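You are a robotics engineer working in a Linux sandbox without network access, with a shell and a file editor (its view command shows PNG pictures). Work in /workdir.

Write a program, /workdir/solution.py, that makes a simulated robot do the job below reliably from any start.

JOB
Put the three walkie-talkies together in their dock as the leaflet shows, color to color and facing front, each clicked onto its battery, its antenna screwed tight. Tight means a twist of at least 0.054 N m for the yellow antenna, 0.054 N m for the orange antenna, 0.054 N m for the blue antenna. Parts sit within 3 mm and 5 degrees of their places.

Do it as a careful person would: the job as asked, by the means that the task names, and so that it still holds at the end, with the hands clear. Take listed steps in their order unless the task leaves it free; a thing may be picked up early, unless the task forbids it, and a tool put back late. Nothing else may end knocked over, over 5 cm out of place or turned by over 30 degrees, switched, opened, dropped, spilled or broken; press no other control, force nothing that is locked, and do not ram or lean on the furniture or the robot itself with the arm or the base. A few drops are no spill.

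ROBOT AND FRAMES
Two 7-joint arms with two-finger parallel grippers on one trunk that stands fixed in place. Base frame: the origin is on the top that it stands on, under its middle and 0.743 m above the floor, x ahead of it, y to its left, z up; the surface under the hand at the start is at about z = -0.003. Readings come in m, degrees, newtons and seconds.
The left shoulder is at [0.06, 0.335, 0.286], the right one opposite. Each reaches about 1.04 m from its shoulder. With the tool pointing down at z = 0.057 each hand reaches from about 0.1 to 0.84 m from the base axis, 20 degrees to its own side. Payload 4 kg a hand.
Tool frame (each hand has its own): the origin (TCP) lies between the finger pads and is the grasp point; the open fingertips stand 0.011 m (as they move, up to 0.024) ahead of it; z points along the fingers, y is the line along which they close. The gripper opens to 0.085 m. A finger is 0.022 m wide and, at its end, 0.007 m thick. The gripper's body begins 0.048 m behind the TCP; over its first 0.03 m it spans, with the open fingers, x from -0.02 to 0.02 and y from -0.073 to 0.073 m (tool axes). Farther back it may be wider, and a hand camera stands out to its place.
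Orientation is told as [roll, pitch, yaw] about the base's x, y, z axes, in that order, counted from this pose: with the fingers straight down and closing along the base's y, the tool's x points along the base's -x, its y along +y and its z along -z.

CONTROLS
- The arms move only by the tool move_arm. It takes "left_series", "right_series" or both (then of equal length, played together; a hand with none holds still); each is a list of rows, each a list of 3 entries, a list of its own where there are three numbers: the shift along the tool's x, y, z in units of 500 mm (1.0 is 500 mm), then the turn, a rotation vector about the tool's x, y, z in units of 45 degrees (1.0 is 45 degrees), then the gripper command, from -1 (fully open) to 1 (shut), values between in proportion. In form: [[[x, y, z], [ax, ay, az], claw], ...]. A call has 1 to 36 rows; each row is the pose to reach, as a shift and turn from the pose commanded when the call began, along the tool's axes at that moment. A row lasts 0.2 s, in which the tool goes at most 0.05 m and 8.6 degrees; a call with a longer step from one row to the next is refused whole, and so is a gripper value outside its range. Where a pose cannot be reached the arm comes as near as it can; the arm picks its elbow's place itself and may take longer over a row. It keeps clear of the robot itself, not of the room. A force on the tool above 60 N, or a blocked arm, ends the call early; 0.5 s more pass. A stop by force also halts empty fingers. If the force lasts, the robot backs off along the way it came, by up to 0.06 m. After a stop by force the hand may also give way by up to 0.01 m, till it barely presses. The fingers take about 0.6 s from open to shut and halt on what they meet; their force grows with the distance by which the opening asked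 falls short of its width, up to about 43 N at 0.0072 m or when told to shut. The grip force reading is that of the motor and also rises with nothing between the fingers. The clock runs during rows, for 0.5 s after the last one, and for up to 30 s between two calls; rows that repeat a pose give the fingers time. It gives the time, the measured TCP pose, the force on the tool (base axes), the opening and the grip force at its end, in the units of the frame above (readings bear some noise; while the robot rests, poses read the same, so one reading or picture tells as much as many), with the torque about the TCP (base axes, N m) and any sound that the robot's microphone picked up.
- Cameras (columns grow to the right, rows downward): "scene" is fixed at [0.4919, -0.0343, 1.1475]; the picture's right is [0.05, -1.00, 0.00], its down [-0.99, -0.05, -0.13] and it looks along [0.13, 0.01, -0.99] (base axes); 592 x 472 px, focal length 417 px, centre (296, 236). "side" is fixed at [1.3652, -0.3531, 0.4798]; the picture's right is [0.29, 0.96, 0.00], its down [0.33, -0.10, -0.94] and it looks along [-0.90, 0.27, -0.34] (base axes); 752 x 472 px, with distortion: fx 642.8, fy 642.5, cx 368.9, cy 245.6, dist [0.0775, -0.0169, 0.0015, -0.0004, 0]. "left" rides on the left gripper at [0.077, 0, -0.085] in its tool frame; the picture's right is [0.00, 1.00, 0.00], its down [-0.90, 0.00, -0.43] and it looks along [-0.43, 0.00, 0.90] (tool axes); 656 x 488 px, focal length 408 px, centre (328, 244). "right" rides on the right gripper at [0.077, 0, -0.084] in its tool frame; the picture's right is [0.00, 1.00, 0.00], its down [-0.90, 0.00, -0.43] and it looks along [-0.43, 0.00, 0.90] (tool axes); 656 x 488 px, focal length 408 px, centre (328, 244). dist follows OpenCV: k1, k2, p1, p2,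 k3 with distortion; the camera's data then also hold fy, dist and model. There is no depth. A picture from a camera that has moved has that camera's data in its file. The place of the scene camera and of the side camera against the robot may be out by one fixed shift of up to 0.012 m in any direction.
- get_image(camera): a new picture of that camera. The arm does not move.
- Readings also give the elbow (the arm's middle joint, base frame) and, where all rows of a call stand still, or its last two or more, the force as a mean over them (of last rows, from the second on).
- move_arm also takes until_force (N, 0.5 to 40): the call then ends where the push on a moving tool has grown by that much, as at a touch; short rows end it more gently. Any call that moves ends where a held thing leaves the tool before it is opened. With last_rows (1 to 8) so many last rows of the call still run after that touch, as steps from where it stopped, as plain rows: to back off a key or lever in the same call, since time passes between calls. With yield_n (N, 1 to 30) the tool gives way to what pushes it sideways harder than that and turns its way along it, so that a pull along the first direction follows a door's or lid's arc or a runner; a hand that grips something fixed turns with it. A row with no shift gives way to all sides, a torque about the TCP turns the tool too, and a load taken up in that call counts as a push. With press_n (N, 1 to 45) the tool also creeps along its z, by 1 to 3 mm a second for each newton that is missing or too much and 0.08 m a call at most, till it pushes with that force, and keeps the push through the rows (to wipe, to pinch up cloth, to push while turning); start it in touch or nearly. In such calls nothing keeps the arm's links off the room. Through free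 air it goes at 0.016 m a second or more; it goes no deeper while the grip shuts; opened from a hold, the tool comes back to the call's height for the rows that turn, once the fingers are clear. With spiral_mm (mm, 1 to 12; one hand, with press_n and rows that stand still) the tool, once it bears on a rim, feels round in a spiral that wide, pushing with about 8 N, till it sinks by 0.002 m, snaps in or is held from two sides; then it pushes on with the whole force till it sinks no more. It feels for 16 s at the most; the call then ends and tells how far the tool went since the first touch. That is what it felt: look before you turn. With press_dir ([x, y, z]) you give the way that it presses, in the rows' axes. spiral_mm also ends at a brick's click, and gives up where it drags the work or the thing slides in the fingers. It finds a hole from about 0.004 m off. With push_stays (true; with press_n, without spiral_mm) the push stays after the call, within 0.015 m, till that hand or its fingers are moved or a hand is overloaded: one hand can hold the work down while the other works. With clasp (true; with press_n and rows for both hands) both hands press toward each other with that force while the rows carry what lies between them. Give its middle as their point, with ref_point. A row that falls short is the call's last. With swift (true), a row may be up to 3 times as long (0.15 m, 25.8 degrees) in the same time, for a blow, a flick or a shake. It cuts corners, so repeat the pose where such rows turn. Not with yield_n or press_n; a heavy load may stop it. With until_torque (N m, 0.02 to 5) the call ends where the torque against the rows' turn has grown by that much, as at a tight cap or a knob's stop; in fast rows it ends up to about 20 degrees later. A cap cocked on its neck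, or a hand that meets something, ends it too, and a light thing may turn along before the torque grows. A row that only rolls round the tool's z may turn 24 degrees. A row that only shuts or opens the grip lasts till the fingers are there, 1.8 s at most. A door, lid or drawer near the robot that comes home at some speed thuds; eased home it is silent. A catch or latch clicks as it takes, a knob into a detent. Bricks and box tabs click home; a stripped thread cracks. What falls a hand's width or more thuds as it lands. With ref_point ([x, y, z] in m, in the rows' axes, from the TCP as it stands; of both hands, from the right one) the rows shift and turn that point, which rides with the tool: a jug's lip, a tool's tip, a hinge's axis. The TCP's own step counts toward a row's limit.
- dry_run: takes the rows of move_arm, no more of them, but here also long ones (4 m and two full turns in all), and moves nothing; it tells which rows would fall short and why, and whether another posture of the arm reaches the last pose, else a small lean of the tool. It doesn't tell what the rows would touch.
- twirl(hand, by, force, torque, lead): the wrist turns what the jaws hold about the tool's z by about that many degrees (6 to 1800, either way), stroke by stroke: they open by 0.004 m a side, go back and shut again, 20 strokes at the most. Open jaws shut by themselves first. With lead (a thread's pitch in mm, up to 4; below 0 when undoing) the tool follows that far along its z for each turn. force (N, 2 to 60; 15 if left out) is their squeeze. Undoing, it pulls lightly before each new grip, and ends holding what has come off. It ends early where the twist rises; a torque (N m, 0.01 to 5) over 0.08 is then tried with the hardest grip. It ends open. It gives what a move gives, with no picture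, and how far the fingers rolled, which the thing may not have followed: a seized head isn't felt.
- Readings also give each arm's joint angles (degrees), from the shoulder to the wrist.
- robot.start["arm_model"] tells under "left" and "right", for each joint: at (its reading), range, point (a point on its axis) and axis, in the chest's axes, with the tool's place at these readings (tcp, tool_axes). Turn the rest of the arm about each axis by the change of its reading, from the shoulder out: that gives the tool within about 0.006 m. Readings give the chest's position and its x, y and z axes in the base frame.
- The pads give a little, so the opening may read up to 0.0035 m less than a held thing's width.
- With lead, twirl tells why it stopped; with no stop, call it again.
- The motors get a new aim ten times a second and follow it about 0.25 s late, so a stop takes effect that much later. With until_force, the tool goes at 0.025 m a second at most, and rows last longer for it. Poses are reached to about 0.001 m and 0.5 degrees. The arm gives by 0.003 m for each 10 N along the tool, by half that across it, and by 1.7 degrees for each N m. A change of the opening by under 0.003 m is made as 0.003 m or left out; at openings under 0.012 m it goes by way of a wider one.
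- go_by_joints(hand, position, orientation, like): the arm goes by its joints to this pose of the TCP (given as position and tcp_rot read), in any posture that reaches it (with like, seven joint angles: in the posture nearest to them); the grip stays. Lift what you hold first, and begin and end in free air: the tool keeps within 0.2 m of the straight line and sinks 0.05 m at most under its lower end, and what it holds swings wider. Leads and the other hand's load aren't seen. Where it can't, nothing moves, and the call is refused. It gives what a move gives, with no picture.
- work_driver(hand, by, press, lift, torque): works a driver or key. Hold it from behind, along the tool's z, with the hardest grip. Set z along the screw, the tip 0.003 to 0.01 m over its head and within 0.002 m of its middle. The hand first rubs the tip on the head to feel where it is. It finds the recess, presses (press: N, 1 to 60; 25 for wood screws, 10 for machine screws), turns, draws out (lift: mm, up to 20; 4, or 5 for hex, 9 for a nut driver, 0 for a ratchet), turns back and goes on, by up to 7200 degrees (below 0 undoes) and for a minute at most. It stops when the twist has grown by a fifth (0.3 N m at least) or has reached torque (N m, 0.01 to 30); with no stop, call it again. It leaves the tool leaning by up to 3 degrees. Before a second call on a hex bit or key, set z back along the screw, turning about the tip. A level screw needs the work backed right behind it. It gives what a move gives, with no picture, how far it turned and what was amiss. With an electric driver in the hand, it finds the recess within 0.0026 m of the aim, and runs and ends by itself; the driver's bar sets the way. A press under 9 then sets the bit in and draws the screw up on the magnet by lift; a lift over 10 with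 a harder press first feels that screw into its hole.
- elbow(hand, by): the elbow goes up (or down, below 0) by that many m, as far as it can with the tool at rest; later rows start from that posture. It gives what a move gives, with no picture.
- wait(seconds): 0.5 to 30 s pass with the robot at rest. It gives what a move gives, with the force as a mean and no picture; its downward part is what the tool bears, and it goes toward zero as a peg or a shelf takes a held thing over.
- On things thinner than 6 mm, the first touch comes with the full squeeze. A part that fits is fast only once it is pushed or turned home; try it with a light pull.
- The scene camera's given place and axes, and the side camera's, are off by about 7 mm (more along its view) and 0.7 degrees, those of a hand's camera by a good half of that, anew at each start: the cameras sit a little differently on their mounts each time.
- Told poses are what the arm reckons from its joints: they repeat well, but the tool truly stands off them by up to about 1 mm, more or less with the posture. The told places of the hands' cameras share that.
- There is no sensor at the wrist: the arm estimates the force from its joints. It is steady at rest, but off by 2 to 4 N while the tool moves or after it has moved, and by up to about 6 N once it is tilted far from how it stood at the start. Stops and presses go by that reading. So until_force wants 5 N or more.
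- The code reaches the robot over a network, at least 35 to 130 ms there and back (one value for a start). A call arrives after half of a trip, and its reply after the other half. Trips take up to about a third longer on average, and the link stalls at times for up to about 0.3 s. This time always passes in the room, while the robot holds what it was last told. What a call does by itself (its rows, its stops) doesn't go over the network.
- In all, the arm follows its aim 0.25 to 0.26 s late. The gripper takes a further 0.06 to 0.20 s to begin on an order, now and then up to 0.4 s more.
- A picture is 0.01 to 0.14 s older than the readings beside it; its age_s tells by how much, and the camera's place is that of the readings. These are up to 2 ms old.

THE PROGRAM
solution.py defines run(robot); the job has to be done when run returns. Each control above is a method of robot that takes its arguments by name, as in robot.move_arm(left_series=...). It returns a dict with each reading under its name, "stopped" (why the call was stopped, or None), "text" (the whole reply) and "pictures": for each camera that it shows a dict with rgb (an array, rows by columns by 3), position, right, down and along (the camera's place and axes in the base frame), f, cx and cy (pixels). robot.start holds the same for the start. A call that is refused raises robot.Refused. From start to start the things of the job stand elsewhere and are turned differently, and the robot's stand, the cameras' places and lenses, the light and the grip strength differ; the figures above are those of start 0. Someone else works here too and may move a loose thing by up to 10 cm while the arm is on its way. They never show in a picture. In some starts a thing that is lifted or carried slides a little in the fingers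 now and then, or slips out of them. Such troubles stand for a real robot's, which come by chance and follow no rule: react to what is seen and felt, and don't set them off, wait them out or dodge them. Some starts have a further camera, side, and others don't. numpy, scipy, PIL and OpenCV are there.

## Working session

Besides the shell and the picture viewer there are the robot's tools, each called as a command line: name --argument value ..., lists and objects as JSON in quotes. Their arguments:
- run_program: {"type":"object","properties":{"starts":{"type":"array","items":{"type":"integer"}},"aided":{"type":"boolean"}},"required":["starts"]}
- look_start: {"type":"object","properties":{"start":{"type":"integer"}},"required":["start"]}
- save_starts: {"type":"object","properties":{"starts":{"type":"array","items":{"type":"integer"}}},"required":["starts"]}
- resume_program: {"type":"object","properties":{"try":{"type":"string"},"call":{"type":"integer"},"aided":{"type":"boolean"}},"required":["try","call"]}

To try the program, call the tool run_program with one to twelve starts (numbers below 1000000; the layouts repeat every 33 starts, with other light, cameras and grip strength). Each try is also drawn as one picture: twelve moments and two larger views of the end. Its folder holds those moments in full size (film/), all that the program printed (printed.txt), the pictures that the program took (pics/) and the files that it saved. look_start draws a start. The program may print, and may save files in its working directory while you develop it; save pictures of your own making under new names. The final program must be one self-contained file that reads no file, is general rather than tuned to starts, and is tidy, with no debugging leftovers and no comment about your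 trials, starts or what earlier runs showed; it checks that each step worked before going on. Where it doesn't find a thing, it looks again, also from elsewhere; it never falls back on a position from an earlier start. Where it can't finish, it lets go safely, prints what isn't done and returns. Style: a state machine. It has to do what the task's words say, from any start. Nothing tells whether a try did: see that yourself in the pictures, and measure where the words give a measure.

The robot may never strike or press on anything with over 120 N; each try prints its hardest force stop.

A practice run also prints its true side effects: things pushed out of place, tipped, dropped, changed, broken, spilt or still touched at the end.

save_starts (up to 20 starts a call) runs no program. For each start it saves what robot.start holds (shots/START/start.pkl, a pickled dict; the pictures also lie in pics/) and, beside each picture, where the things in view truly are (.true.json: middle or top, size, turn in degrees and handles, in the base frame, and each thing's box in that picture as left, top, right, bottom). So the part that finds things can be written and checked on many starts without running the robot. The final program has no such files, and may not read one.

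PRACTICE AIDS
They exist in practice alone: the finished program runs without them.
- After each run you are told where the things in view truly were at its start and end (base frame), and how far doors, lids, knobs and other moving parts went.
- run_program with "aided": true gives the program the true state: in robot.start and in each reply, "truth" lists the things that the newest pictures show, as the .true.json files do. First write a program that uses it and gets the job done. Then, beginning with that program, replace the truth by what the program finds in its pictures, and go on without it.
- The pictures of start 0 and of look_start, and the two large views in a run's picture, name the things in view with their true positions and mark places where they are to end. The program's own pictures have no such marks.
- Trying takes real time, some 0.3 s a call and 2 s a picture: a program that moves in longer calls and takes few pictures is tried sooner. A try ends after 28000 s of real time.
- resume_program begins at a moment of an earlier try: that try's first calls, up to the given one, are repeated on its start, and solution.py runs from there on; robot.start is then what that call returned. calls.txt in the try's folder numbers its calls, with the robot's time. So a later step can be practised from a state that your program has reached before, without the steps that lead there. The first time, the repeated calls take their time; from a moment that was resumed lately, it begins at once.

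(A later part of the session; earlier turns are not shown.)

run_program --starts '[300,301,302,303,304,305,306,307,308,309,310,311]' --aided true

```text
start 300: the program ran to its end; ended at 941 s after 522 calls; force stops 0; side effects: none; picture: runs/032_start300/film.png
truly, at the start (base frame, m): yellow battery middle [0.647, -0.181, 0.028], turned 128.0 degrees; orange battery middle [0.586, -0.23, 0.028], turned 122.0 degrees; blue battery middle [0.706, -0.136, 0.028], turned -146.0 degrees; yellow walkie-talkie middle [0.267, 0.117, 0.011], turned 134.0 degrees; yellow antenna middle [0.773, -0.207, 0.032], turned 122.0 degrees; orange walkie-talkie middle [0.292, 0.215, 0.011], turned 27.0 degrees; orange antenna middle [0.701, -0.252, 0.032], turned 122.0 degrees; blue walkie-talkie middle [0.377, 0.245, 0.041], turned 133.0 degrees; blue antenna middle [0.629, -0.298, 0.032], turned 122.0 degrees; walkie-talkie leaflet middle [0.431, -0.448, 0.123], turned 122.0 degrees; walkie-talkie dock middle [0.445, -0.044, 0.012], turned 133.0 degrees; battery tray middle [0.677, -0.214, -0.001], turned 122.0 degrees; walkie-talkie tray middle [0.294, 0.209, -0.003], turned 133.0 degrees
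truly, at the end (base frame, m): yellow battery middle [0.505, -0.108, 0.038], turned 132.0 degrees; orange battery middle [0.445, -0.044, 0.038], turned 132.0 degrees; blue battery middle [0.385, 0.021, 0.038], turned 132.0 degrees; yellow walkie-talkie middle [0.505, -0.108, 0.109], turned 132.0 degrees; yellow antenna middle [0.515, -0.119, 0.183], turned -163.0 degrees; orange walkie-talkie middle [0.445, -0.044, 0.109], turned 132.0 degrees; orange antenna middle [0.455, -0.055, 0.183], turned -131.0 degrees; blue walkie-talkie middle [0.385, 0.021, 0.109], turned 132.0 degrees; blue antenna middle [0.395, 0.01, 0.183], turned 6.0 degrees; walkie-talkie leaflet middle [0.431, -0.448, 0.123], turned 122.0 degrees
insert: the orange radio slipped out of the grasp
insert: the blue antenna slipped out of the grasp
insert: the orange antenna slipped out of the grasp
The orange antenna holds a twist of 0.19 N m.
insert: the yellow antenna slipped out of the grasp
drag_out: no hand can get at the blue antenna
The yellow antenna holds a twist of 0.12 N m.
The blue antenna holds a twist of 0.13 N m.
All three walkie-talkies are assembled.
sim 941 real 1278 cpu 91

start 301: the program ran to its end; ended at 896 s after 504 calls; force stops 0; side effects: none; picture: runs/032_start301/film.png
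truly, at the start (base frame, m): yellow battery middle [0.627, -0.223, 0.029], turned 133.0 degrees; orange battery middle [0.565, -0.281, 0.029], turned 133.0 degrees; blue battery middle [0.674, -0.158, 0.029], turned 123.0 degrees; yellow walkie-talkie middle [0.211, 0.136, 0.042], turned 132.0 degrees; yellow antenna middle [0.744, -0.223, 0.033], turned 133.0 degrees; orange walkie-talkie middle [0.234, 0.237, 0.042], turned 132.0 degrees; orange antenna middle [0.682, -0.281, 0.033], turned 133.0 degrees; blue walkie-talkie middle [0.337, 0.25, 0.042], turned 132.0 degrees; blue antenna middle [0.62, -0.339, 0.033], turned 133.0 degrees; walkie-talkie dock middle [0.405, -0.076, 0.013], turned 132.0 degrees; walkie-talkie leaflet middle [0.438, -0.473, 0.124], turned 123.0 degrees; battery tray middle [0.651, -0.248, 0.0], turned 133.0 degrees
truly, at the end (base frame, m): yellow battery middle [0.464, -0.141, 0.039], turned 131.0 degrees; orange battery middle [0.405, -0.076, 0.039], turned 131.0 degrees; blue battery middle [0.346, -0.009, 0.039], turned 132.0 degrees; yellow walkie-talkie middle [0.464, -0.141, 0.11], turned 131.0 degrees; yellow antenna middle [0.474, -0.152, 0.184], turned -154.0 degrees; orange walkie-talkie middle [0.405, -0.076, 0.11], turned 130.0 degrees; orange antenna middle [0.415, -0.087, 0.184], turned -126.0 degrees; blue walkie-talkie middle [0.346, -0.009, 0.11], turned 132.0 degrees; blue antenna middle [0.375, -0.092, 0.071], turned -128.0 degrees; walkie-talkie leaflet middle [0.438, -0.473, 0.124], turned 123.0 degrees
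insert: the blue battery slipped out of the grasp
insert: the yellow radio slipped out of the grasp
insert: the orange radio slipped out of the grasp
pick: the yellow radio is not quite where it was
insert: the blue radio slipped out of the grasp
pick: the yellow radio is no longer there
pick: the orange radio slipped out of the grasp
insert: the blue antenna slipped out of the grasp
The blue antenna is nowhere to be seen.
The orange antenna holds a twist of 0.13 N m.
The yellow antenna holds a twist of 0.17 N m.
Not done: blue antenna.
sim 896 real 1200 cpu 99

start 302: the program ran to its end; ended at 933 s after 515 calls; force stops 0; side effects: none; picture: runs/032_start302/film.png
truly, at the start (base frame, m): yellow battery middle [0.645, -0.157, 0.035], turned -51.0 degrees; orange battery middle [0.56, -0.211, 0.035], turned 134.0 degrees; blue battery middle [0.682, -0.093, 0.035], turned 134.0 degrees; yellow walkie-talkie middle [0.194, 0.104, 0.048], turned 140.0 degrees; yellow antenna middle [0.738, -0.15, 0.039], turned 134.0 degrees; orange walkie-talkie middle [0.202, 0.207, 0.048], turned 140.0 degrees; orange antenna middle [0.677, -0.21, 0.039], turned 134.0 degrees; blue walkie-talkie middle [0.302, 0.235, 0.048], turned 140.0 degrees; blue antenna middle [0.616, -0.269, 0.039], turned 134.0 degrees; walkie-talkie leaflet middle [0.393, -0.458, 0.13], turned 131.0 degrees; walkie-talkie dock middle [0.407, -0.066, 0.019], turned 141.0 degrees; battery tray middle [0.645, -0.177, 0.006], turned 134.0 degrees; walkie-talkie tray middle [0.225, 0.188, 0.004], turned 140.0 degrees
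truly, at the end (base frame, m): yellow battery middle [0.475, -0.122, 0.045], turned 139.0 degrees; orange battery middle [0.407, -0.067, 0.045], turned 141.0 degrees; blue battery middle [0.339, -0.011, 0.045], turned 140.0 degrees; yellow walkie-talkie middle [0.475, -0.122, 0.116], turned 139.0 degrees; yellow antenna middle [0.486, -0.132, 0.19], turned -159.0 degrees; orange walkie-talkie middle [0.407, -0.067, 0.116], turned 140.0 degrees; orange antenna middle [0.431, -0.113, 0.047], turned -20.0 degrees; blue walkie-talkie middle [0.339, -0.011, 0.116], turned 140.0 degrees; blue antenna middle [0.35, -0.02, 0.19], turned 72.0 degrees; walkie-talkie leaflet middle [0.393, -0.458, 0.13], turned 131.0 degrees
insert: the orange battery slipped out of the grasp
pick: the orange battery slipped out of the grasp
insert: the orange radio slipped out of the grasp
insert: the blue radio slipped out of the grasp
pick: the blue radio is not quite where it was
pick: the blue radio is not quite where it was
insert: the blue antenna slipped out of the grasp
insert: the orange antenna slipped out of the grasp
The yellow antenna holds a twist of 0.15 N m.
The blue antenna holds a twist of 0.24 N m.
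drag_out: no hand can get at the orange antenna
drag_out: no hand can get at the orange antenna
drag_out: no hand can get at the orange antenna
Not done: orange antenna.
sim 933 real 1268 cpu 126

start 303: the program ran to its end; ended at 1632 s after 892 calls; force stops 0; side effects: wt antenna1 is still touched; picture: runs/032_start303/film.png
truly, at the start (base frame, m): yellow battery middle [0.372, 0.258, 0.036], turned -154.0 degrees; orange battery middle [0.357, 0.188, 0.036], turned 173.0 degrees; blue battery middle [0.365, 0.372, 0.036], turned -56.0 degrees; yellow walkie-talkie middle [-0.145, 0.13, 0.049], turned -175.0 degrees; yellow antenna middle [0.456, 0.348, 0.041], turned 173.0 degrees; orange walkie-talkie middle [-0.212, 0.21, 0.049], turned -175.0 degrees; orange antenna middle [0.446, 0.263, 0.041], turned 173.0 degrees; blue walkie-talkie middle [-0.148, 0.293, 0.019], turned -129.0 degrees; blue antenna middle [0.436, 0.179, 0.041], turned 173.0 degrees; walkie-talkie leaflet middle [0.326, -0.127, 0.132], turned -179.0 degrees; battery tray middle [0.402, 0.268, 0.007], turned 173.0 degrees
truly, at the end (base frame, m): yellow battery middle [0.164, 0.184, 0.046], turned -177.0 degrees; orange battery middle [0.077, 0.179, 0.046], turned -176.0 degrees; blue battery middle [0.132, 0.059, 0.032], turned 180.0 degrees; yellow walkie-talkie middle [0.164, 0.184, 0.118], turned -177.0 degrees; yellow antenna middle [0.032, 0.08, 0.007], turned -177.0 degrees; orange walkie-talkie middle [0.032, 0.117, 0.068], turned 168.0 degrees; orange antenna middle [0.041, 0.043, 0.059], turned -178.0 degrees; blue walkie-talkie middle [-0.148, 0.293, 0.019], turned -129.0 degrees; blue antenna middle [0.436, 0.179, 0.041], turned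 173.0 degrees
insert: the orange battery slipped out of the grasp
insert: the yellow battery slipped out of the grasp
The yellow battery does not get into its seat; it is set down and taken anew.
The orange battery does not get into its seat; it is set down and taken anew.
The yellow battery does not get into its seat; it is set down and taken anew.
pick: the blue battery is not quite where it was
pick: the blue battery slipped out of the grasp
insert: the blue battery slipped out of the grasp
The blue battery does not get into its seat; it is set down and taken anew.
The blue battery does not get into its seat; it is set down and taken anew.
insert: the yellow antenna slipped out of the grasp
The orange antenna holds a twist of 0.13 N m.
The yellow antenna lies too tight to be grasped; it is slid out.
search: the dock is not where it was
The yellow antenna lies too tight to be grasped; it is slid out.
drag_out: the left arm was stopped: stopped in row 28 (left hand): the held thing left the tool; the commanded pose is now the measured one
The yellow antenna lies too tight to be grasped; it is slid out.
drag_out: the fingertips did not come down at the part
search: the dock is not where it was
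search: the dock is not where it was
inspect: not in place: orange radio, orange antenna
click: the top of the orange radio is not at its height
click: the top of the orange radio is not at its height
click: the top of the orange radio is not at its height
click: the top of the orange radio is not at its height
click: the top of the orange radio is not at its height
click: the top of the orange radio is not at its height
click: the top of the orange radio is not at its height
click: the top of the orange radio is not at its height
click: the top of the orange radio is not at its height
click: the top of the orange radio is not at its height
Not done: blue battery, orange radio, blue radio, yellow antenna, orange antenna, blue antenna.
sim 1632 real 2153 cpu 241

start 304: the program ran to its end; ended at 782 s after 446 calls; force stops 0; side effects: wt radio1 on the floor; picture: runs/032_start304/film.png
truly, at the start (base frame, m): yellow battery middle [0.663, -0.262, 0.028], turned -47.0 degrees; orange battery middle [0.601, -0.311, 0.028], turned 136.0 degrees; blue battery middle [0.704, -0.199, 0.028], turned -101.0 degrees; yellow walkie-talkie middle [0.21, 0.045, 0.041], turned 139.0 degrees; yellow antenna middle [0.777, -0.245, 0.032], turned 136.0 degrees; orange walkie-talkie middle [0.22, 0.148, 0.041], turned 139.0 degrees; orange antenna middle [0.718, -0.306, 0.032], turned 136.0 degrees; blue walkie-talkie middle [0.321, 0.174, 0.041], turned 139.0 degrees; blue antenna middle [0.659, -0.367, 0.032], turned 136.0 degrees; walkie-talkie leaflet middle [0.408, -0.42, 0.123], turned 146.0 degrees; walkie-talkie dock middle [0.403, -0.106, 0.012], turned 138.0 degrees; walkie-talkie tray middle [0.243, 0.129, -0.003], turned 139.0 degrees
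truly, at the end (base frame, m): yellow battery middle [0.469, -0.164, 0.038], turned 137.0 degrees; orange battery middle [0.404, -0.106, 0.038], turned 138.0 degrees; blue battery middle [0.338, -0.047, 0.038], turned 137.0 degrees; yellow walkie-talkie middle [0.469, -0.164, 0.109], turned 137.0 degrees; yellow antenna middle [0.48, -0.174, 0.182], turned -157.0 degrees; orange walkie-talkie middle [0.566, 0.374, -0.722], turned 115.0 degrees; orange antenna middle [0.718, -0.306, 0.032], turned 136.0 degrees; blue walkie-talkie middle [0.338, -0.047, 0.109], turned 137.0 degrees; blue antenna middle [0.349, -0.058, 0.182], turned -107.0 degrees
insert: the orange battery slipped out of the grasp
insert: the yellow battery slipped out of the grasp
insert: the orange radio slipped out of the grasp
The orange radio is nowhere to be seen.
insert: the blue radio slipped out of the grasp
The blue antenna holds a twist of 0.11 N m.
The yellow antenna holds a twist of 0.14 N m.
Not done: orange radio, orange antenna.
sim 782 real 1029 cpu 62

start 305: the program ran to its end; ended at 920 s after 501 calls; force stops 0; side effects: none; picture: runs/032_start305/film.png
truly, at the start (base frame, m): yellow battery middle [0.522, -0.052, 0.036], turned 145.0 degrees; orange battery middle [0.452, -0.057, 0.036], turned 85.0 degrees; blue battery middle [0.621, -0.074, 0.036], turned 85.0 degrees; yellow walkie-talkie middle [0.474, 0.431, 0.049], turned 82.0 degrees; yellow antenna middle [0.614, -0.153, 0.041], turned 85.0 degrees; orange walkie-talkie middle [0.566, 0.478, 0.049], turned 82.0 degrees; orange antenna middle [0.529, -0.145, 0.041], turned 85.0 degrees; blue walkie-talkie middle [0.642, 0.407, 0.049], turned 82.0 degrees; blue antenna middle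 [0.444, -0.137, 0.041], turned 85.0 degrees; walkie-talkie dock middle [0.475, 0.153, 0.02], turned 86.0 degrees; walkie-talkie leaflet middle [0.215, -0.027, 0.132], turned 69.0 degrees; battery tray middle [0.533, -0.1, 0.007], turned 85.0 degrees
truly, at the end (base frame, m): yellow battery middle [0.47, 0.065, 0.046], turned 86.0 degrees; orange battery middle [0.475, 0.153, 0.046], turned 85.0 degrees; blue battery middle [0.481, 0.241, 0.046], turned 85.0 degrees; yellow walkie-talkie middle [0.47, 0.065, 0.118], turned 86.0 degrees; yellow antenna middle [0.512, 0.009, 0.007], turned 86.0 degrees; orange walkie-talkie middle [0.475, 0.153, 0.118], turned 85.0 degrees; orange antenna middle [0.474, 0.138, 0.191], turned 129.0 degrees; blue walkie-talkie middle [0.481, 0.241, 0.118], turned 85.0 degrees; blue antenna middle [0.479, 0.226, 0.191], turned -144.0 degrees
insert: the orange battery slipped out of the grasp
insert: the yellow radio slipped out of the grasp
insert: the blue radio slipped out of the grasp
The yellow radio lies too tight to be grasped; it is slid out.
The blue antenna does not get into its seat; it is set down and taken anew.
The orange antenna holds a twist of 0.19 N m.
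The blue antenna holds a twist of 0.16 N m.
insert: the yellow antenna slipped out of the grasp
drag_out: no hand can get at the yellow antenna
drag_out: no hand can get at the yellow antenna
Not done: yellow antenna.
sim 920 real 1287 cpu 150

start 306: the program ran to its end; ended at 1235 s after 661 calls; force stops 0; side effects: none; picture: runs/032_start306/film.png
truly, at the start (base frame, m): yellow battery middle [0.548, -0.165, 0.034], turned -20.0 degrees; orange battery middle [0.484, -0.242, 0.034], turned 135.0 degrees; blue battery middle [0.604, -0.121, 0.034], turned 135.0 degrees; yellow walkie-talkie middle [0.151, 0.103, 0.047], turned 136.0 degrees; yellow antenna middle [0.661, -0.178, 0.038], turned 135.0 degrees; orange walkie-talkie middle [0.189, 0.189, 0.017], turned -61.0 degrees; orange antenna middle [0.601, -0.238, 0.038], turned 135.0 degrees; blue walkie-talkie middle [0.275, 0.21, 0.017], turned -55.0 degrees; blue antenna middle [0.541, -0.298, 0.038], turned 135.0 degrees; walkie-talkie leaflet middle [0.394, -0.465, 0.129], turned 131.0 degrees; walkie-talkie dock middle [0.328, -0.054, 0.018], turned 134.0 degrees; battery tray middle [0.569, -0.206, 0.005], turned 135.0 degrees; walkie-talkie tray middle [0.188, 0.185, 0.003], turned 136.0 degrees
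truly, at the end (base frame, m): yellow battery middle [0.389, -0.117, 0.044], turned 133.0 degrees; orange battery middle [0.328, -0.054, 0.044], turned 133.0 degrees; blue battery middle [0.266, 0.009, 0.044], turned 133.0 degrees; yellow walkie-talkie middle [0.389, -0.117, 0.115], turned 133.0 degrees; yellow antenna middle [0.399, -0.128, 0.189], turned 58.0 degrees; orange walkie-talkie middle [0.328, -0.054, 0.115], turned 133.0 degrees; orange antenna middle [0.338, -0.065, 0.189], turned -51.0 degrees; blue walkie-talkie middle [0.266, 0.009, 0.115], turned 133.0 degrees; blue antenna middle [0.277, -0.003, 0.189], turned -102.0 degrees; walkie-talkie leaflet middle [0.394, -0.465, 0.129], turned 131.0 degrees
insert: the orange battery slipped out of the grasp
insert: the yellow battery slipped out of the grasp
insert: the blue radio slipped out of the grasp
set_down: the blue radio slipped out of the grasp
set_down: the blue radio slipped out of the grasp
insert: the blue antenna slipped out of the grasp
The blue antenna holds a twist of 0.14 N m.
insert: the orange antenna slipped out of the grasp
insert: the yellow antenna slipped out of the grasp
screw: the antenna is not between the fingers
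screw: the yellow antenna is not in its seat
The orange antenna lies too tight to be grasped; it is slid out.
The orange antenna holds a twist of 0.18 N m.
The yellow antenna lies too tight to be grasped; it is slid out.
The yellow antenna holds a twist of 0.14 N m.
All three walkie-talkies are assembled.
sim 1235 real 1571 cpu 129

start 307: the program ran to its end; ended at 1148 s after 643 calls; force stops 0; side effects: none; picture: runs/032_start307/film.png
truly, at the start (base frame, m): yellow battery middle [0.533, -0.215, 0.033], turned 77.0 degrees; orange battery middle [0.464, -0.201, 0.033], turned 95.0 degrees; blue battery middle [0.621, -0.193, 0.033], turned -21.0 degrees; yellow walkie-talkie middle [0.42, 0.326, 0.046], turned 104.0 degrees; yellow antenna middle [0.64, -0.267, 0.038], turned 95.0 degrees; orange walkie-talkie middle [0.489, 0.405, 0.046], turned 104.0 degrees; orange antenna middle [0.555, -0.274, 0.038], turned 95.0 degrees; blue walkie-talkie middle [0.585, 0.367, 0.046], turned 104.0 degrees; blue antenna middle [0.47, -0.281, 0.038], turned 95.0 degrees; walkie-talkie dock middle [0.472, 0.05, 0.017], turned 95.0 degrees; walkie-talkie leaflet middle [0.266, -0.286, 0.129], turned 89.0 degrees; battery tray middle [0.551, -0.229, 0.004], turned 95.0 degrees; walkie-talkie tray middle [0.496, 0.375, 0.002], turned 104.0 degrees
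truly, at the end (base frame, m): yellow battery middle [0.48, -0.038, 0.043], turned 94.0 degrees; orange battery middle [0.472, 0.049, 0.043], turned 94.0 degrees; blue battery middle [0.464, 0.137, 0.043], turned 94.0 degrees; yellow walkie-talkie middle [0.48, -0.038, 0.115], turned 94.0 degrees; yellow antenna middle [0.481, -0.053, 0.188], turned -161.0 degrees; orange walkie-talkie middle [0.472, 0.049, 0.115], turned 94.0 degrees; orange antenna middle [0.473, 0.034, 0.188], turned -72.0 degrees; blue walkie-talkie middle [0.464, 0.137, 0.115], turned 94.0 degrees; blue antenna middle [0.465, 0.122, 0.188], turned -82.0 degrees
insert: the orange battery slipped out of the grasp
insert: the yellow radio slipped out of the grasp
insert: the orange radio slipped out of the grasp
The orange radio is nowhere to be seen.
insert: the blue radio slipped out of the grasp
pick: the blue radio is not quite where it was
The yellow radio lies too tight to be grasped; it is slid out.
insert: the blue antenna slipped out of the grasp
insert: the orange antenna slipped out of the grasp
The orange antenna holds a twist of 0.21 N m.
The yellow antenna holds a twist of 0.29 N m.
The blue antenna lies too tight to be grasped; it is slid out.
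The blue antenna holds a twist of 0.18 N m.
All three walkie-talkies are assembled.
sim 1148 real 1484 cpu 134

start 308: the program ran to its end; ended at 1090 s after 633 calls; force stops 0; side effects: none; picture: runs/032_start308/film.png
truly, at the start (base frame, m): yellow battery middle [0.515, -0.104, 0.029], turned -85.0 degrees; orange battery middle [0.43, -0.104, 0.029], turned 37.0 degrees; blue battery middle [0.606, -0.086, 0.029], turned 89.0 degrees; yellow walkie-talkie middle [0.488, 0.388, 0.042], turned 106.0 degrees; yellow antenna middle [0.605, -0.166, 0.033], turned 89.0 degrees; orange walkie-talkie middle [0.553, 0.469, 0.042], turned 106.0 degrees; orange antenna middle [0.52, -0.164, 0.033], turned 89.0 degrees; blue walkie-talkie middle [0.633, 0.431, 0.012], turned -53.0 degrees; blue antenna middle [0.435, -0.162, 0.033], turned 89.0 degrees; battery tray middle [0.521, -0.119, 0.0], turned 89.0 degrees; walkie-talkie dock middle [0.501, 0.146, 0.013], turned 84.0 degrees; walkie-talkie leaflet middle [0.246, -0.055, 0.124], turned 87.0 degrees
truly, at the end (base frame, m): yellow battery middle [0.493, 0.058, 0.039], turned 83.0 degrees; orange battery middle [0.502, 0.146, 0.039], turned 83.0 degrees; blue battery middle [0.51, 0.233, 0.039], turned 83.0 degrees; yellow walkie-talkie middle [0.493, 0.058, 0.11], turned 83.0 degrees; yellow antenna middle [0.491, 0.043, 0.184], turned -53.0 degrees; orange walkie-talkie middle [0.502, 0.146, 0.11], turned 83.0 degrees; orange antenna middle [0.5, 0.131, 0.184], turned 131.0 degrees; blue walkie-talkie middle [0.51, 0.233, 0.11], turned 83.0 degrees; blue antenna middle [0.509, 0.218, 0.184], turned 143.0 degrees
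insert: the orange battery slipped out of the grasp
insert: the yellow battery slipped out of the grasp
insert: the blue battery slipped out of the grasp
The yellow battery does not get into its seat; it is set down and taken anew.
insert: the yellow radio slipped out of the grasp
pick: the orange radio is not quite where it was
pick: the blue antenna is not quite where it was
The blue antenna holds a twist of 0.17 N m.
The orange antenna holds a twist of 0.19 N m.
insert: the yellow antenna slipped out of the grasp
The yellow antenna holds a twist of 0.12 N m.
All three walkie-talkies are assembled.
sim 1090 real 1445 cpu 121

start 309: the program ran to its end; ended at 981 s after 554 calls; force stops 0; side effects: none; picture: runs/032_start309/film.png
truly, at the start (base frame, m): yellow battery middle [0.525, -0.117, 0.034], turned 80.0 degrees; orange battery middle [0.445, -0.09, 0.034], turned 41.0 degrees; blue battery middle [0.609, -0.132, 0.034], turned 80.0 degrees; yellow walkie-talkie middle [0.451, 0.408, 0.047], turned 93.0 degrees; yellow antenna middle [0.596, -0.211, 0.038], turned 80.0 degrees; orange walkie-talkie middle [0.524, 0.452, 0.017], turned -162.0 degrees; orange antenna middle [0.512, -0.196, 0.038], turned 80.0 degrees; blue walkie-talkie middle [0.621, 0.418, 0.047], turned 93.0 degrees; blue antenna middle [0.428, -0.182, 0.038], turned 80.0 degrees; battery tray middle [0.52, -0.152, 0.005], turned 80.0 degrees; walkie-talkie leaflet middle [0.251, -0.097, 0.129], turned 86.0 degrees; walkie-talkie dock middle [0.469, 0.167, 0.018], turned 88.0 degrees
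truly, at the end (base frame, m): yellow battery middle [0.465, 0.079, 0.044], turned 86.0 degrees; orange battery middle [0.469, 0.168, 0.044], turned 86.0 degrees; blue battery middle [0.473, 0.255, 0.044], turned 86.0 degrees; yellow walkie-talkie middle [0.465, 0.079, 0.115], turned 87.0 degrees; yellow antenna middle [0.465, 0.064, 0.189], turned 51.0 degrees; orange walkie-talkie middle [0.469, 0.168, 0.115], turned 86.0 degrees; orange antenna middle [0.468, 0.153, 0.189], turned -164.0 degrees; blue walkie-talkie middle [0.473, 0.255, 0.115], turned 86.0 degrees; blue antenna middle [0.472, 0.24, 0.189], turned 136.0 degrees
insert: the blue battery slipped out of the grasp
insert: the orange radio slipped out of the grasp
The blue antenna holds a twist of 0.11 N m.
insert: the yellow antenna slipped out of the grasp
The orange antenna holds a twist of 0.12 N m.
The yellow antenna holds a twist of 0.11 N m.
All three walkie-talkies are assembled.
sim 981 real 1318 cpu 91

start 310: the program ran to its end; ended at 1154 s after 631 calls; force stops 0; side effects: none; picture: runs/032_start310/film.png
truly, at the start (base frame, m): yellow battery middle [0.662, -0.203, 0.035], turned 136.0 degrees; orange battery middle [0.599, -0.282, 0.035], turned 130.0 degrees; blue battery middle [0.721, -0.141, 0.035], turned 136.0 degrees; yellow walkie-talkie middle [0.16, 0.104, 0.048], turned 142.0 degrees; yellow antenna middle [0.779, -0.196, 0.039], turned 136.0 degrees; orange walkie-talkie middle [0.166, 0.208, 0.048], turned 142.0 degrees; orange antenna middle [0.72, -0.258, 0.039], turned 136.0 degrees; blue walkie-talkie middle [0.265, 0.237, 0.048], turned 142.0 degrees; blue antenna middle [0.662, -0.319, 0.039], turned 136.0 degrees; walkie-talkie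 leaflet middle [0.473, -0.474, 0.131], turned 153.0 degrees; walkie-talkie dock middle [0.397, -0.053, 0.019], turned 140.0 degrees; battery tray middle [0.688, -0.227, 0.006], turned 136.0 degrees
truly, at the end (base frame, m): yellow battery middle [0.465, -0.11, 0.045], turned 140.0 degrees; orange battery middle [0.397, -0.053, 0.045], turned 139.0 degrees; blue battery middle [0.33, 0.003, 0.045], turned 139.0 degrees; yellow walkie-talkie middle [0.465, -0.11, 0.116], turned 140.0 degrees; yellow antenna middle [0.477, -0.119, 0.19], turned 115.0 degrees; orange walkie-talkie middle [0.397, -0.053, 0.116], turned 139.0 degrees; orange antenna middle [0.409, -0.063, 0.19], turned -122.0 degrees; blue walkie-talkie middle [0.33, 0.003, 0.116], turned 139.0 degrees; blue antenna middle [0.341, -0.007, 0.19], turned -110.0 degrees; walkie-talkie leaflet middle [0.473, -0.474, 0.131], turned 153.0 degrees
insert: the orange battery slipped out of the grasp
insert: the yellow battery slipped out of the grasp
insert: the blue battery slipped out of the grasp
examine: can't tell the front of the blue battery from its back
insert: the yellow radio slipped out of the grasp
pick: the yellow radio is no longer there
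pick: the blue antenna is not quite where it was
insert: the blue antenna slipped out of the grasp
The blue antenna holds a twist of 0.14 N m.
insert: the orange antenna slipped out of the grasp
The orange antenna holds a twist of 0.15 N m.
insert: the yellow antenna slipped out of the grasp
The yellow antenna lies too tight to be grasped; it is slid out.
The yellow antenna lies too tight to be grasped; it is slid out.
The yellow antenna holds a twist of 0.15 N m.
All three walkie-talkies are assembled.
sim 1154 real 1503 cpu 155

start 311: the program ran to its end; ended at 1035 s after 572 calls; force stops 0; side effects: none; picture: runs/032_start311/film.png
truly, at the start (base frame, m): yellow battery middle [0.648, -0.239, 0.032], turned 155.0 degrees; orange battery middle [0.612, -0.316, 0.032], turned 155.0 degrees; blue battery middle [0.698, -0.179, 0.032], turned -173.0 degrees; yellow walkie-talkie middle [0.178, 0.102, 0.015], turned 37.0 degrees; yellow antenna middle [0.757, -0.196, 0.037], turned 155.0 degrees; orange walkie-talkie middle [0.214, 0.202, 0.015], turned 164.0 degrees; orange antenna middle [0.72, -0.273, 0.037], turned 155.0 degrees; blue walkie-talkie middle [0.307, 0.213, 0.045], turned 126.0 degrees; blue antenna middle [0.684, -0.35, 0.037], turned 155.0 degrees; walkie-talkie dock middle [0.422, -0.083, 0.016], turned 136.0 degrees; walkie-talkie leaflet middle [0.376, -0.477, 0.128], turned 119.0 degrees; walkie-talkie tray middle [0.221, 0.188, 0.001], turned 126.0 degrees
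truly, at the end (base frame, m): yellow battery middle [0.485, -0.145, 0.042], turned 135.0 degrees; orange battery middle [0.422, -0.084, 0.042], turned 135.0 degrees; blue battery middle [0.359, -0.022, 0.042], turned 135.0 degrees; yellow walkie-talkie middle [0.485, -0.145, 0.113], turned 134.0 degrees; yellow antenna middle [0.495, -0.156, 0.187], turned -131.0 degrees; orange walkie-talkie middle [0.422, -0.084, 0.113], turned 134.0 degrees; orange antenna middle [0.432, -0.094, 0.187], turned -100.0 degrees; blue walkie-talkie middle [0.359, -0.022, 0.113], turned 135.0 degrees; blue antenna middle [0.369, -0.033, 0.187], turned -8.0 degrees; walkie-talkie leaflet middle [0.376, -0.477, 0.128], turned 119.0 degrees
insert: the blue battery slipped out of the grasp
insert: the orange battery slipped out of the grasp
insert: the yellow battery slipped out of the grasp
insert: the blue radio slipped out of the grasp
pick: the blue antenna is not quite where it was
The blue antenna holds a twist of 0.19 N m.
The orange antenna holds a twist of 0.25 N m.
The yellow antenna holds a twist of 0.17 N m.
All three walkie-talkies are assembled.
sim 1035 real 1362 cpu 101
```

```bash
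cd /workdir; grep -n "PRINT\|proud\|NO TRAVEL\| calib" runs/032_start303/dbg.txt | cut -c1-170 | head -90
```

```text
27:64  calib right 5 [ 0.8 -3.6  5.2  0.1  0.6  0.1] [0.96, 0.94, 0.94, 0.96, 0.93] err[-0.7 -0.3 -2. ] yaw 0 tilt 0/0
35:95  calib left 4 [ 0.7  1.5 -8.5 -0.1 -0.   0.1] [0.93, 0.93, 0.91, 0.87] err[-0.1 -0.3  1.2] yaw 1 tilt 0/0
84:162 PRINT DROP orange battery
85:162 PRINT insert: the orange battery slipped out of the grasp
111:187  proud -2.9
134:211 PRINT DROP yellow battery
135:211 PRINT insert: the yellow battery slipped out of the grasp
164:253  proud 0.7
195:301  proud -3.8
202:307  proud -3.9
210:315  proud -3.6
217:321  proud -4.0
224:327  proud -3.5
231:334  proud -3.8
233:335 PRINT The yellow battery does not get into its seat; it is set down and taken anew.
241:344  proud -3.3
268:369  proud -3.1
275:376  proud -3.4
282:382  proud -3.3
290:389  proud -3.1
297:395  proud -3.3
305:401  proud 21.1
307:402 PRINT The orange battery does not get into its seat; it is set down and taken anew.
315:408  proud -3.5
342:436  proud -3.6
349:443  proud -3.7
356:449  proud -3.5
363:456  proud -3.7
370:462  proud -3.7
378:469  proud 21.0
380:470 PRINT The yellow battery does not get into its seat; it is set down and taken anew.
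388:480  proud -3.2
415:512  proud -3.0
442:536  proud -3.6
449:542  proud -2.9
465:562 PRINT pick: the blue battery is not quite where it was
488:585 PRINT pick: the blue battery slipped out of the grasp
512:607  proud 0.3
537:647 PRINT DROP blue battery
538:647 PRINT insert: the blue battery slipped out of the grasp
565:674  proud -3.4
590:717  proud 0.5
618:759  proud -3.8
625:766  proud -3.7
632:773  proud -3.2
639:780  proud -3.5
646:787  proud -3.3
654:794  proud 21.3
656:795 PRINT The blue battery does not get into its seat; it is set down and taken anew.
664:801  proud -3.1
689:824  proud -3.2
696:831  proud -3.3
703:837  proud -3.7
710:844  proud -3.4
717:851  proud -3.6
725:858  proud 21.3
727:860 PRINT The blue battery does not get into its seat; it is set down and taken anew.
735:866  proud -3.7
764:906  proud -1.6
772:912  proud -1.7
780:918  proud -1.4
819:954  proud -1.2
861:1007 PRINT DROP yellow antenna
862:1007 PRINT insert: the yellow antenna slipped out of the grasp
891:1040  proud 3.4
959:1149 PRINT The orange antenna holds a twist of 0.13 N m.
974:1180 PRINT The yellow antenna lies too tight to be grasped; it is slid out.
997:1214  NO TRAVEL right [-184.1   -4.   239.3] [553.6 127.2  28.5  -0.2  83.1   7.2] 0.0s
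998:1214  NO TRAVEL right [-104.3 -168.5  243.4] [ 300.8  139.7  -16.8   -4.1   47.7 -112.9] 0.0s
999:1214  NO TRAVEL right [-113.8 -164.6  245.7] [308.  140.9 -15.4  -4.5  47.6 -96.5] 0.0s
1000:1214  NO TRAVEL right [-122.  -158.5  248.4] [315.9 141.  -13.9  -4.6  47.6 -81.4] 0.0s
1024:1265 PRINT search: the dock is not where it was
1044:1296 PRINT The yellow antenna lies too tight to be grasped; it is slid out.
1059:1323 PRINT drag_out: the left arm was stopped: stopped in row 28 (left hand): the held thing left the tool; the commanded pose is now the measured one
1068:1328 PRINT The yellow antenna lies too tight to be grasped; it is slid out.
1070:1330 PRINT drag_out: the fingertips did not come down at the part
1089:1372  NO TRAVEL left [273.4 707.4 385.7] [593.8  60.   16.    0.   90.9  29. ] 0.1s
1090:1372  NO TRAVEL left [387.8 611.4 385.7] [593.8  40.   16.    0.   90.9  29. ] 0.1s
1091:1372  NO TRAVEL left [133.1 758.5 385.7] [593.8  80.   16.    0.   90.9  29. ] 0.1s
1111:1406 PRINT search: the dock is not where it was
1136:1458  NO TRAVEL left [273.4 707.4 385.7] [593.8  60.   16.    0.   90.9  29. ] 0.1s
1137:1458  NO TRAVEL left [387.8 611.4 385.7] [593.8  40.   16.    0.   90.9  29. ] 0.1s
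1138:1458  NO TRAVEL left [133.1 758.5 385.7] [593.8  80.   16.    0.   90.9  29. ] 0.1s
1158:1492 PRINT search: the dock is not where it was
1175:1505 PRINT inspect: not in place: orange radio, orange antenna
1187:1536 PRINT click: the top of the orange radio is not at its height
1197:1545 PRINT click: the top of the orange radio is not at its height
1207:1553 PRINT click: the top of the orange radio is not at its height
1217:1562 PRINT click: the top of the orange radio is not at its height
1227:1570 PRINT click: the top of the orange radio is not at its height
```

```bash
cd /workdir && for r in runs/0{25,26,27,32}*; do echo $(basename $r) $(grep " calib " $r/dbg.txt | sed -E 's/.*calib (.)[a-z]+ ([0-9]).*err\[([^]]*)\].*/\1\2 [\3]/') "|" $(grep " proud" $r/dbg.txt | awk '{print $3}' | head -12); done | cut -c1-170; sed -n '/^def refine/,/^def stencil/p' dev/src/20_vision.py
```

```text
025_start166 r5 [-0.2 0.3 0.4] l5 [-1.6 0.9 0.2] | 0.3 -0.2 0.2 1.6 1.8 1.0 1.7 2.3 2.5 2.9
025_start167 r5 [ 1. -0.6 1.2] l5 [0.4 0.1 0.7] | -0.5 -0.1 -1.0 2.1 1.7 0.1 1.7 3.0 3.0 3.5
025_start168 r5 [-0.6 -0.6 -1. ] l5 [-0. 0.7 -0. ] | -0.3 -1.1 1.4 1.5 10.3 8.4 9.1 8.8 8.8 9.2 -0.7 2.1
025_start170 r5 [-0.6 -0.5 0.1] l5 [-0.7 0.2 0.4] | -0.6 -0.5 -0.1 1.2 1.3 1.8 1.9 2.2 1.7
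025_start171 r5 [-0.1 -0.4 0.3] l4 [ 0.8 -0.8 1.7] | -0.6 -1.0 -1.4 0.9 0.8 0.2 0.7 2.5 1.8 1.6
025_start172 r5 [ 0.3 0. -0.6] l5 [ 0.5 -0.5 0.1] | -0.2 -0.4 -0.5 1.2 1.1 0.9 1.9 2.6 1.6
025_start174 r5 [-0.5 -0.2 0. ] l5 [-0.5 -0.5 0. ] | 0.1 0.1 -0.7 1.8 0.7 1.6 0.4 1.1 2.6 3.1 3.9
025_start176 r5 [0. 0.3 0. ] l5 [0. 0.6 0.2] | 0.2 -0.5 0.5 2.3 0.0 3.6 0.3 2.1 -1.8 0.8 2.1 3.4
025_start177 r5 [ 0.3 -0. 1.5] l5 [0.8 1. 0.1] | 0.2 0.1 -0.2 1.9 2.0 1.4 3.2 4.5 3.2
025_start179 r5 [ 1. -0.4 0.8] l5 [ 0.3 -0.3 1.1] | 0.1 0.5 0.1 2.1 1.1 1.5 1.1 1.9 3.2 1.8 2.6
025_start204 r5 [-0. -0.1 -1.4] l4 [-0. 0. -0.3] | 0.0 -0.1 0.4 -0.9 0.6 0.9 0.8 1.4 2.4 1.9 3.2
025_start237 r5 [-0.3 -0.4 1.1] l4 [-0.2 -0.2 -0.3] | 0.6 1.0 -0.1 1.3 3.0 3.2 0.3 2.9 4.2 4.7 2.4
026_start181 r5 [ 0.2 -0.6 -0.9] l5 [ 0.3 -0.4 -1.2] | 2.0 1.0 0.7 -0.1 1.5 0.7 1.2 1.2 3.2 2.8
026_start182 r5 [-5.3 -3.1 8.5] l5 [ 0.4 -0.2 1. ] | 0.1 -6.3 -6.6 -6.5 -6.0 -5.7 -6.1 -6.2
026_start183 r5 [-0.1 1.2 1.4] l5 [-0.1 0.3 -0.8] | 1.7 5.1 2.0 5.2 4.2
026_start184 r5 [-1.6 -0.4 -2.3] l5 [ 0.2 -0.8 -0.9] | 0.5 -0.4 0.3 0.3 2.0 0.4 0.6 1.3 2.5 1.9
026_start187 r5 [ 0.1 0.7 -0. ] l5 [-0.2 0.4 0.5] | -0.7 -1.2 -0.2 1.2 -0.6 -0.3 20.3 20.2 20.4 20.3 20.6 20.2
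026_start188 r5 [-0.6 0.4 0. ] l5 [-0.4 0.2 1.2] | -0.9 2.9 0.6 -0.8 -2.2 -0.3
026_start193 r5 [-0.2 0.5 -0.8] l5 [-0.4 0.5 -0.8] | 0.5 0.4 0.2 0.2 -0.1 2.0 2.9
026_start194 r5 [-0.9 -1.8 0.1] l5 [-0.5 -0. -0.2] | 0.1 0.1 -0.4 1.8 0.1 0.3 0.4 0.2 1.8 2.4 2.8
026_start195 r5 [ 0. -0. 0.4] l5 [ 0.3 0.1 -0.9] | 0.0 0.6 -0.3 1.6 0.5 2.2 0.4 2.8 3.2 3.7
026_start198 r5 [ 0.5 -0.3 -0.7] l5 [0.1 0.1 0.3] |
026_start199 r5 [-0.2 0. -0.1] l5 [-0.3 -0.1 0.1] | 0.0 0.2 -0.6 0.6 2.1 1.8 -0.2 2.3 1.9 3.2 2.3
026_start200 r5 [ 0.8 -0.3 2.8] l5 [ 0.4 -0. -0.5] | 0.6 0.5 -0.2 1.8 0.7 1.9 1.0 1.9 4.2 3.1 5.3
027_start181 r5 [ 0.1 -0.6 -0.8] l5 [ 0.2 -0.3 -1.1] | 1.0 -0.2 -0.0 -0.3 2.1 0.9 1.8 0.9 1.1 2.3 3.0 4.0
027_start182 r5 [-0.2 -0.2 -0.3] l5 [ 0.3 -0.3 1.1] | -1.0 -1.1 -2.0 1.0 -0.5 1.9 -1.0 0.5 1.3 1.7 2.0
027_start183 r5 [0. 1.2 0.9] l5 [-0.3 0.5 0.4] | 0.5 0.9 -0.2 1.7 2.0 2.9 3.5
027_start184 r5 [-1.5 -0.2 -2.6] l5 [ 0.2 -0.7 -0.8] | -0.4 -0.6 -0.3 0.5 1.5 0.9 2.4 0.8 1.9 2.6
027_start187 r5 [ 0.2 0.6 -0.6] l5 [-0.2 0.5 0.5] | -1.6 0.4 0.1 -1.2 0.1 0.6 -0.7 1.9 2.2 2.6
027_start188 r5 [-0.6 0.4 -0. ] l5 [-0.1 -0. -1. ] | 0.8 0.9 0.2 15.5 12.8 14.5 8.4 1.6 0.8 1.8 3.0
027_start193 r5 [-0.2 0.5 -0.7] l5 [-0.2 0.6 -0.6] | 0.2 0.2 0.5 -0.1 1.2 1.7 -0.4 1.9 2.8
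027_start194 r5 [-1. -1.9 0.7] l5 [-0.4 -0.1 -0.3] | -0.1 0.6 0.8 -0.5 -0.3 2.3 2.3 1.3 0.2 -0.0 1.5 3.0
027_start198 r5 [ 0.4 -0.1 -0.4] l5 [ 0.2 0. -0.6] | 0.8 0.5 -0.2 2.2 1.0 1.3 1.1 1.9 -0.4 3.6 9.2 9.7
027_start201 r5 [ 0.6 0.3 -0.5] l5 [-0.5 -0.3 1. ] | -1.5 -1.7 -1.8 1.0 -0.5 3.4 2.7 -0.8 0.3 0.8 1.8
027_start202 r5 [-0.1 -0.8 -0.8] l5 [ 0.1 0.3 -0.7] | 0.1 -0.3 -0.2 -0.1 0.2 0.2 2.1 1.9 1.7 3.5
027_start203 r5 [-0.8 -0.7 -0.6] l5 [-1.7 0.3 -0. ] | -0.7 -0.2 -0.7 0.9 0.7 1.5 2.6 2.9
032_start300 r5 [ 0.3 -0.1 -0.3] l5 [ 0.1 1. -0.1] | -0.1 -0.8 0.2 2.1 0.7 2.0 0.4 0.3 2.0 0.8 2.6
032_start301 r5 [-0.6 0.8 -0.9] l5 [-0.6 0.5 -0.8] | -0.0 -0.1 0.0 1.7 0.3 1.9 3.3 2.9
032_start302 r5 [-0.2 -0.4 -0.7] l5 [ 0.3 0.3 -0.7] | -0.4 0.4 -0.1 1.7 0.5 2.1 1.3 1.8 2.4 2.9
032_start303 r5 [-0.7 -0.3 -2. ] l4 [-0.1 -0.3 1.2] | -2.9 0.7 -3.8 -3.9 -3.6 -4.0 -3.5 -3.8 -3.3 -3.1 -3.4 -3.3
032_start304 r5 [ 0.5 -0.1 -0.5] l5 [-0.4 -0.3 1. ] | -1.1 -1.3 -1.3 0.5 0.4 0.3 2.4
032_start305 r5 [-0.1 1.2 2. ] l5 [-0.3 0.4 0.4] | 0.9 0.5 0.5 2.3 -0.8 2.4 0.8 0.2 2.7 1.4 3.3 2.0
032_start306 r5 [ 0.1 -0.5 -0.4] l5 [-0.3 -0.4 -0.4] | 0.1 0.4 0.6 1.8 1.3 1.4 0.6 2.4 2.2 4.0 -0.6 3.3
032_start307 r5 [-0.5 -0.2 -0.2] l5 [-1.1 0.2 0.8] | 0.7 -1.0 -1.2 0.4 0.6 0.0 1.1 -0.3 0.7 -0.8 2.2 2.5
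032_start308 r5 [0.1 0.4 0.1] l5 [ 1.8 0.1 -3.3] | -0.5 3.4 3.3 29.4 3.6 3.6 31.7 3.4 0.7 0.1 1.1 -0.3
032_start309 r5 [1. 1.5 0.4] l5 [0.2 0.4 0.1] | 0.8 0.3 -0.4 0.0 -0.1 1.9 1.9 0.4 0.0 2.3 2.4 2.9
032_start310 r5 [ 0.9 -0.3 -0.2] l5 [ 0.3 -0.2 0.3] | -0.6 -0.3 -1.1 -0.7 -0.7 1.4 1.7 -0.2 1.6 -0.1 2.7
032_start311 r5 [ 0.6 -1.1 0.4] l5 [-0.1 -0.5 -0.4] | 1.0 0.4 0.4 0.9 0.9 -0.4 -0.5 2.9 1.2 1.2 1.1 1.3
def refine(thing, views, others, leeway, reaches=(10, 4, 3), axes=None, lens_leeway=None):
    """Move the thing until its edges meet those in the views.

    `leeway` tells how far its middle may shift along, and it may turn about, the given axes (the
    base's if None). With `lens_leeway` the mounting error of the views' camera is fitted too.
    """
    pivot = np.eye(4) if axes is None else axes.copy()
    pivot[:3, 3] = thing.middle
    rest = between(pivot, thing.pose)
    scale = np.r_[leeway, np.zeros(6) if lens_leeway is None else lens_leeway]
    free, state = np.flatnonzero(scale), np.zeros(12)
    if lens_leeway is not None:
        state[6:] = step_of(views[0].arm.lens_error) / scale[6:]

    def errors(state):
        step = state * scale
        pose = pivot @ nudge(step[:6]) @ rest
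        cameras = [view.pose if lens_leeway is None else view.told @ nudge(step[6:]) for view in views]
        return np.concatenate([dot(e.normals, view.project(apply(pose, e.points), camera)) - e.targets
                               for view, camera, e in zip(views, cameras, edges)])

    for reach in reaches:
        edges = [match_edges(view, thing, others, reach) for view in views]
        trust = np.concatenate([e.weights for e in edges])
        if len(trust) == 0:
            return
        for tolerance in (reach / 2, reach / 4, 1.0):
            error = errors(state)
            slopes = np.array([errors(state + 0.01 * np.eye(12)[i]) - error for i in free]) / 0.01
            weighted = slopes * trust / (1 + (error / max(tolerance, 1.0)) ** 2) ** 2 / 4
            state[free] -= np.linalg.solve(weighted @ slopes.T + np.eye(len(free)),
                                           weighted @ error + state[free])
        thing.pose = pivot @ nudge((state * scale)[:6]) @ rest
        if lens_leeway is not None:
            views[0].arm.lens_error = nudge((state * scale)[6:])


def stencil(view, thing, others=()):
```

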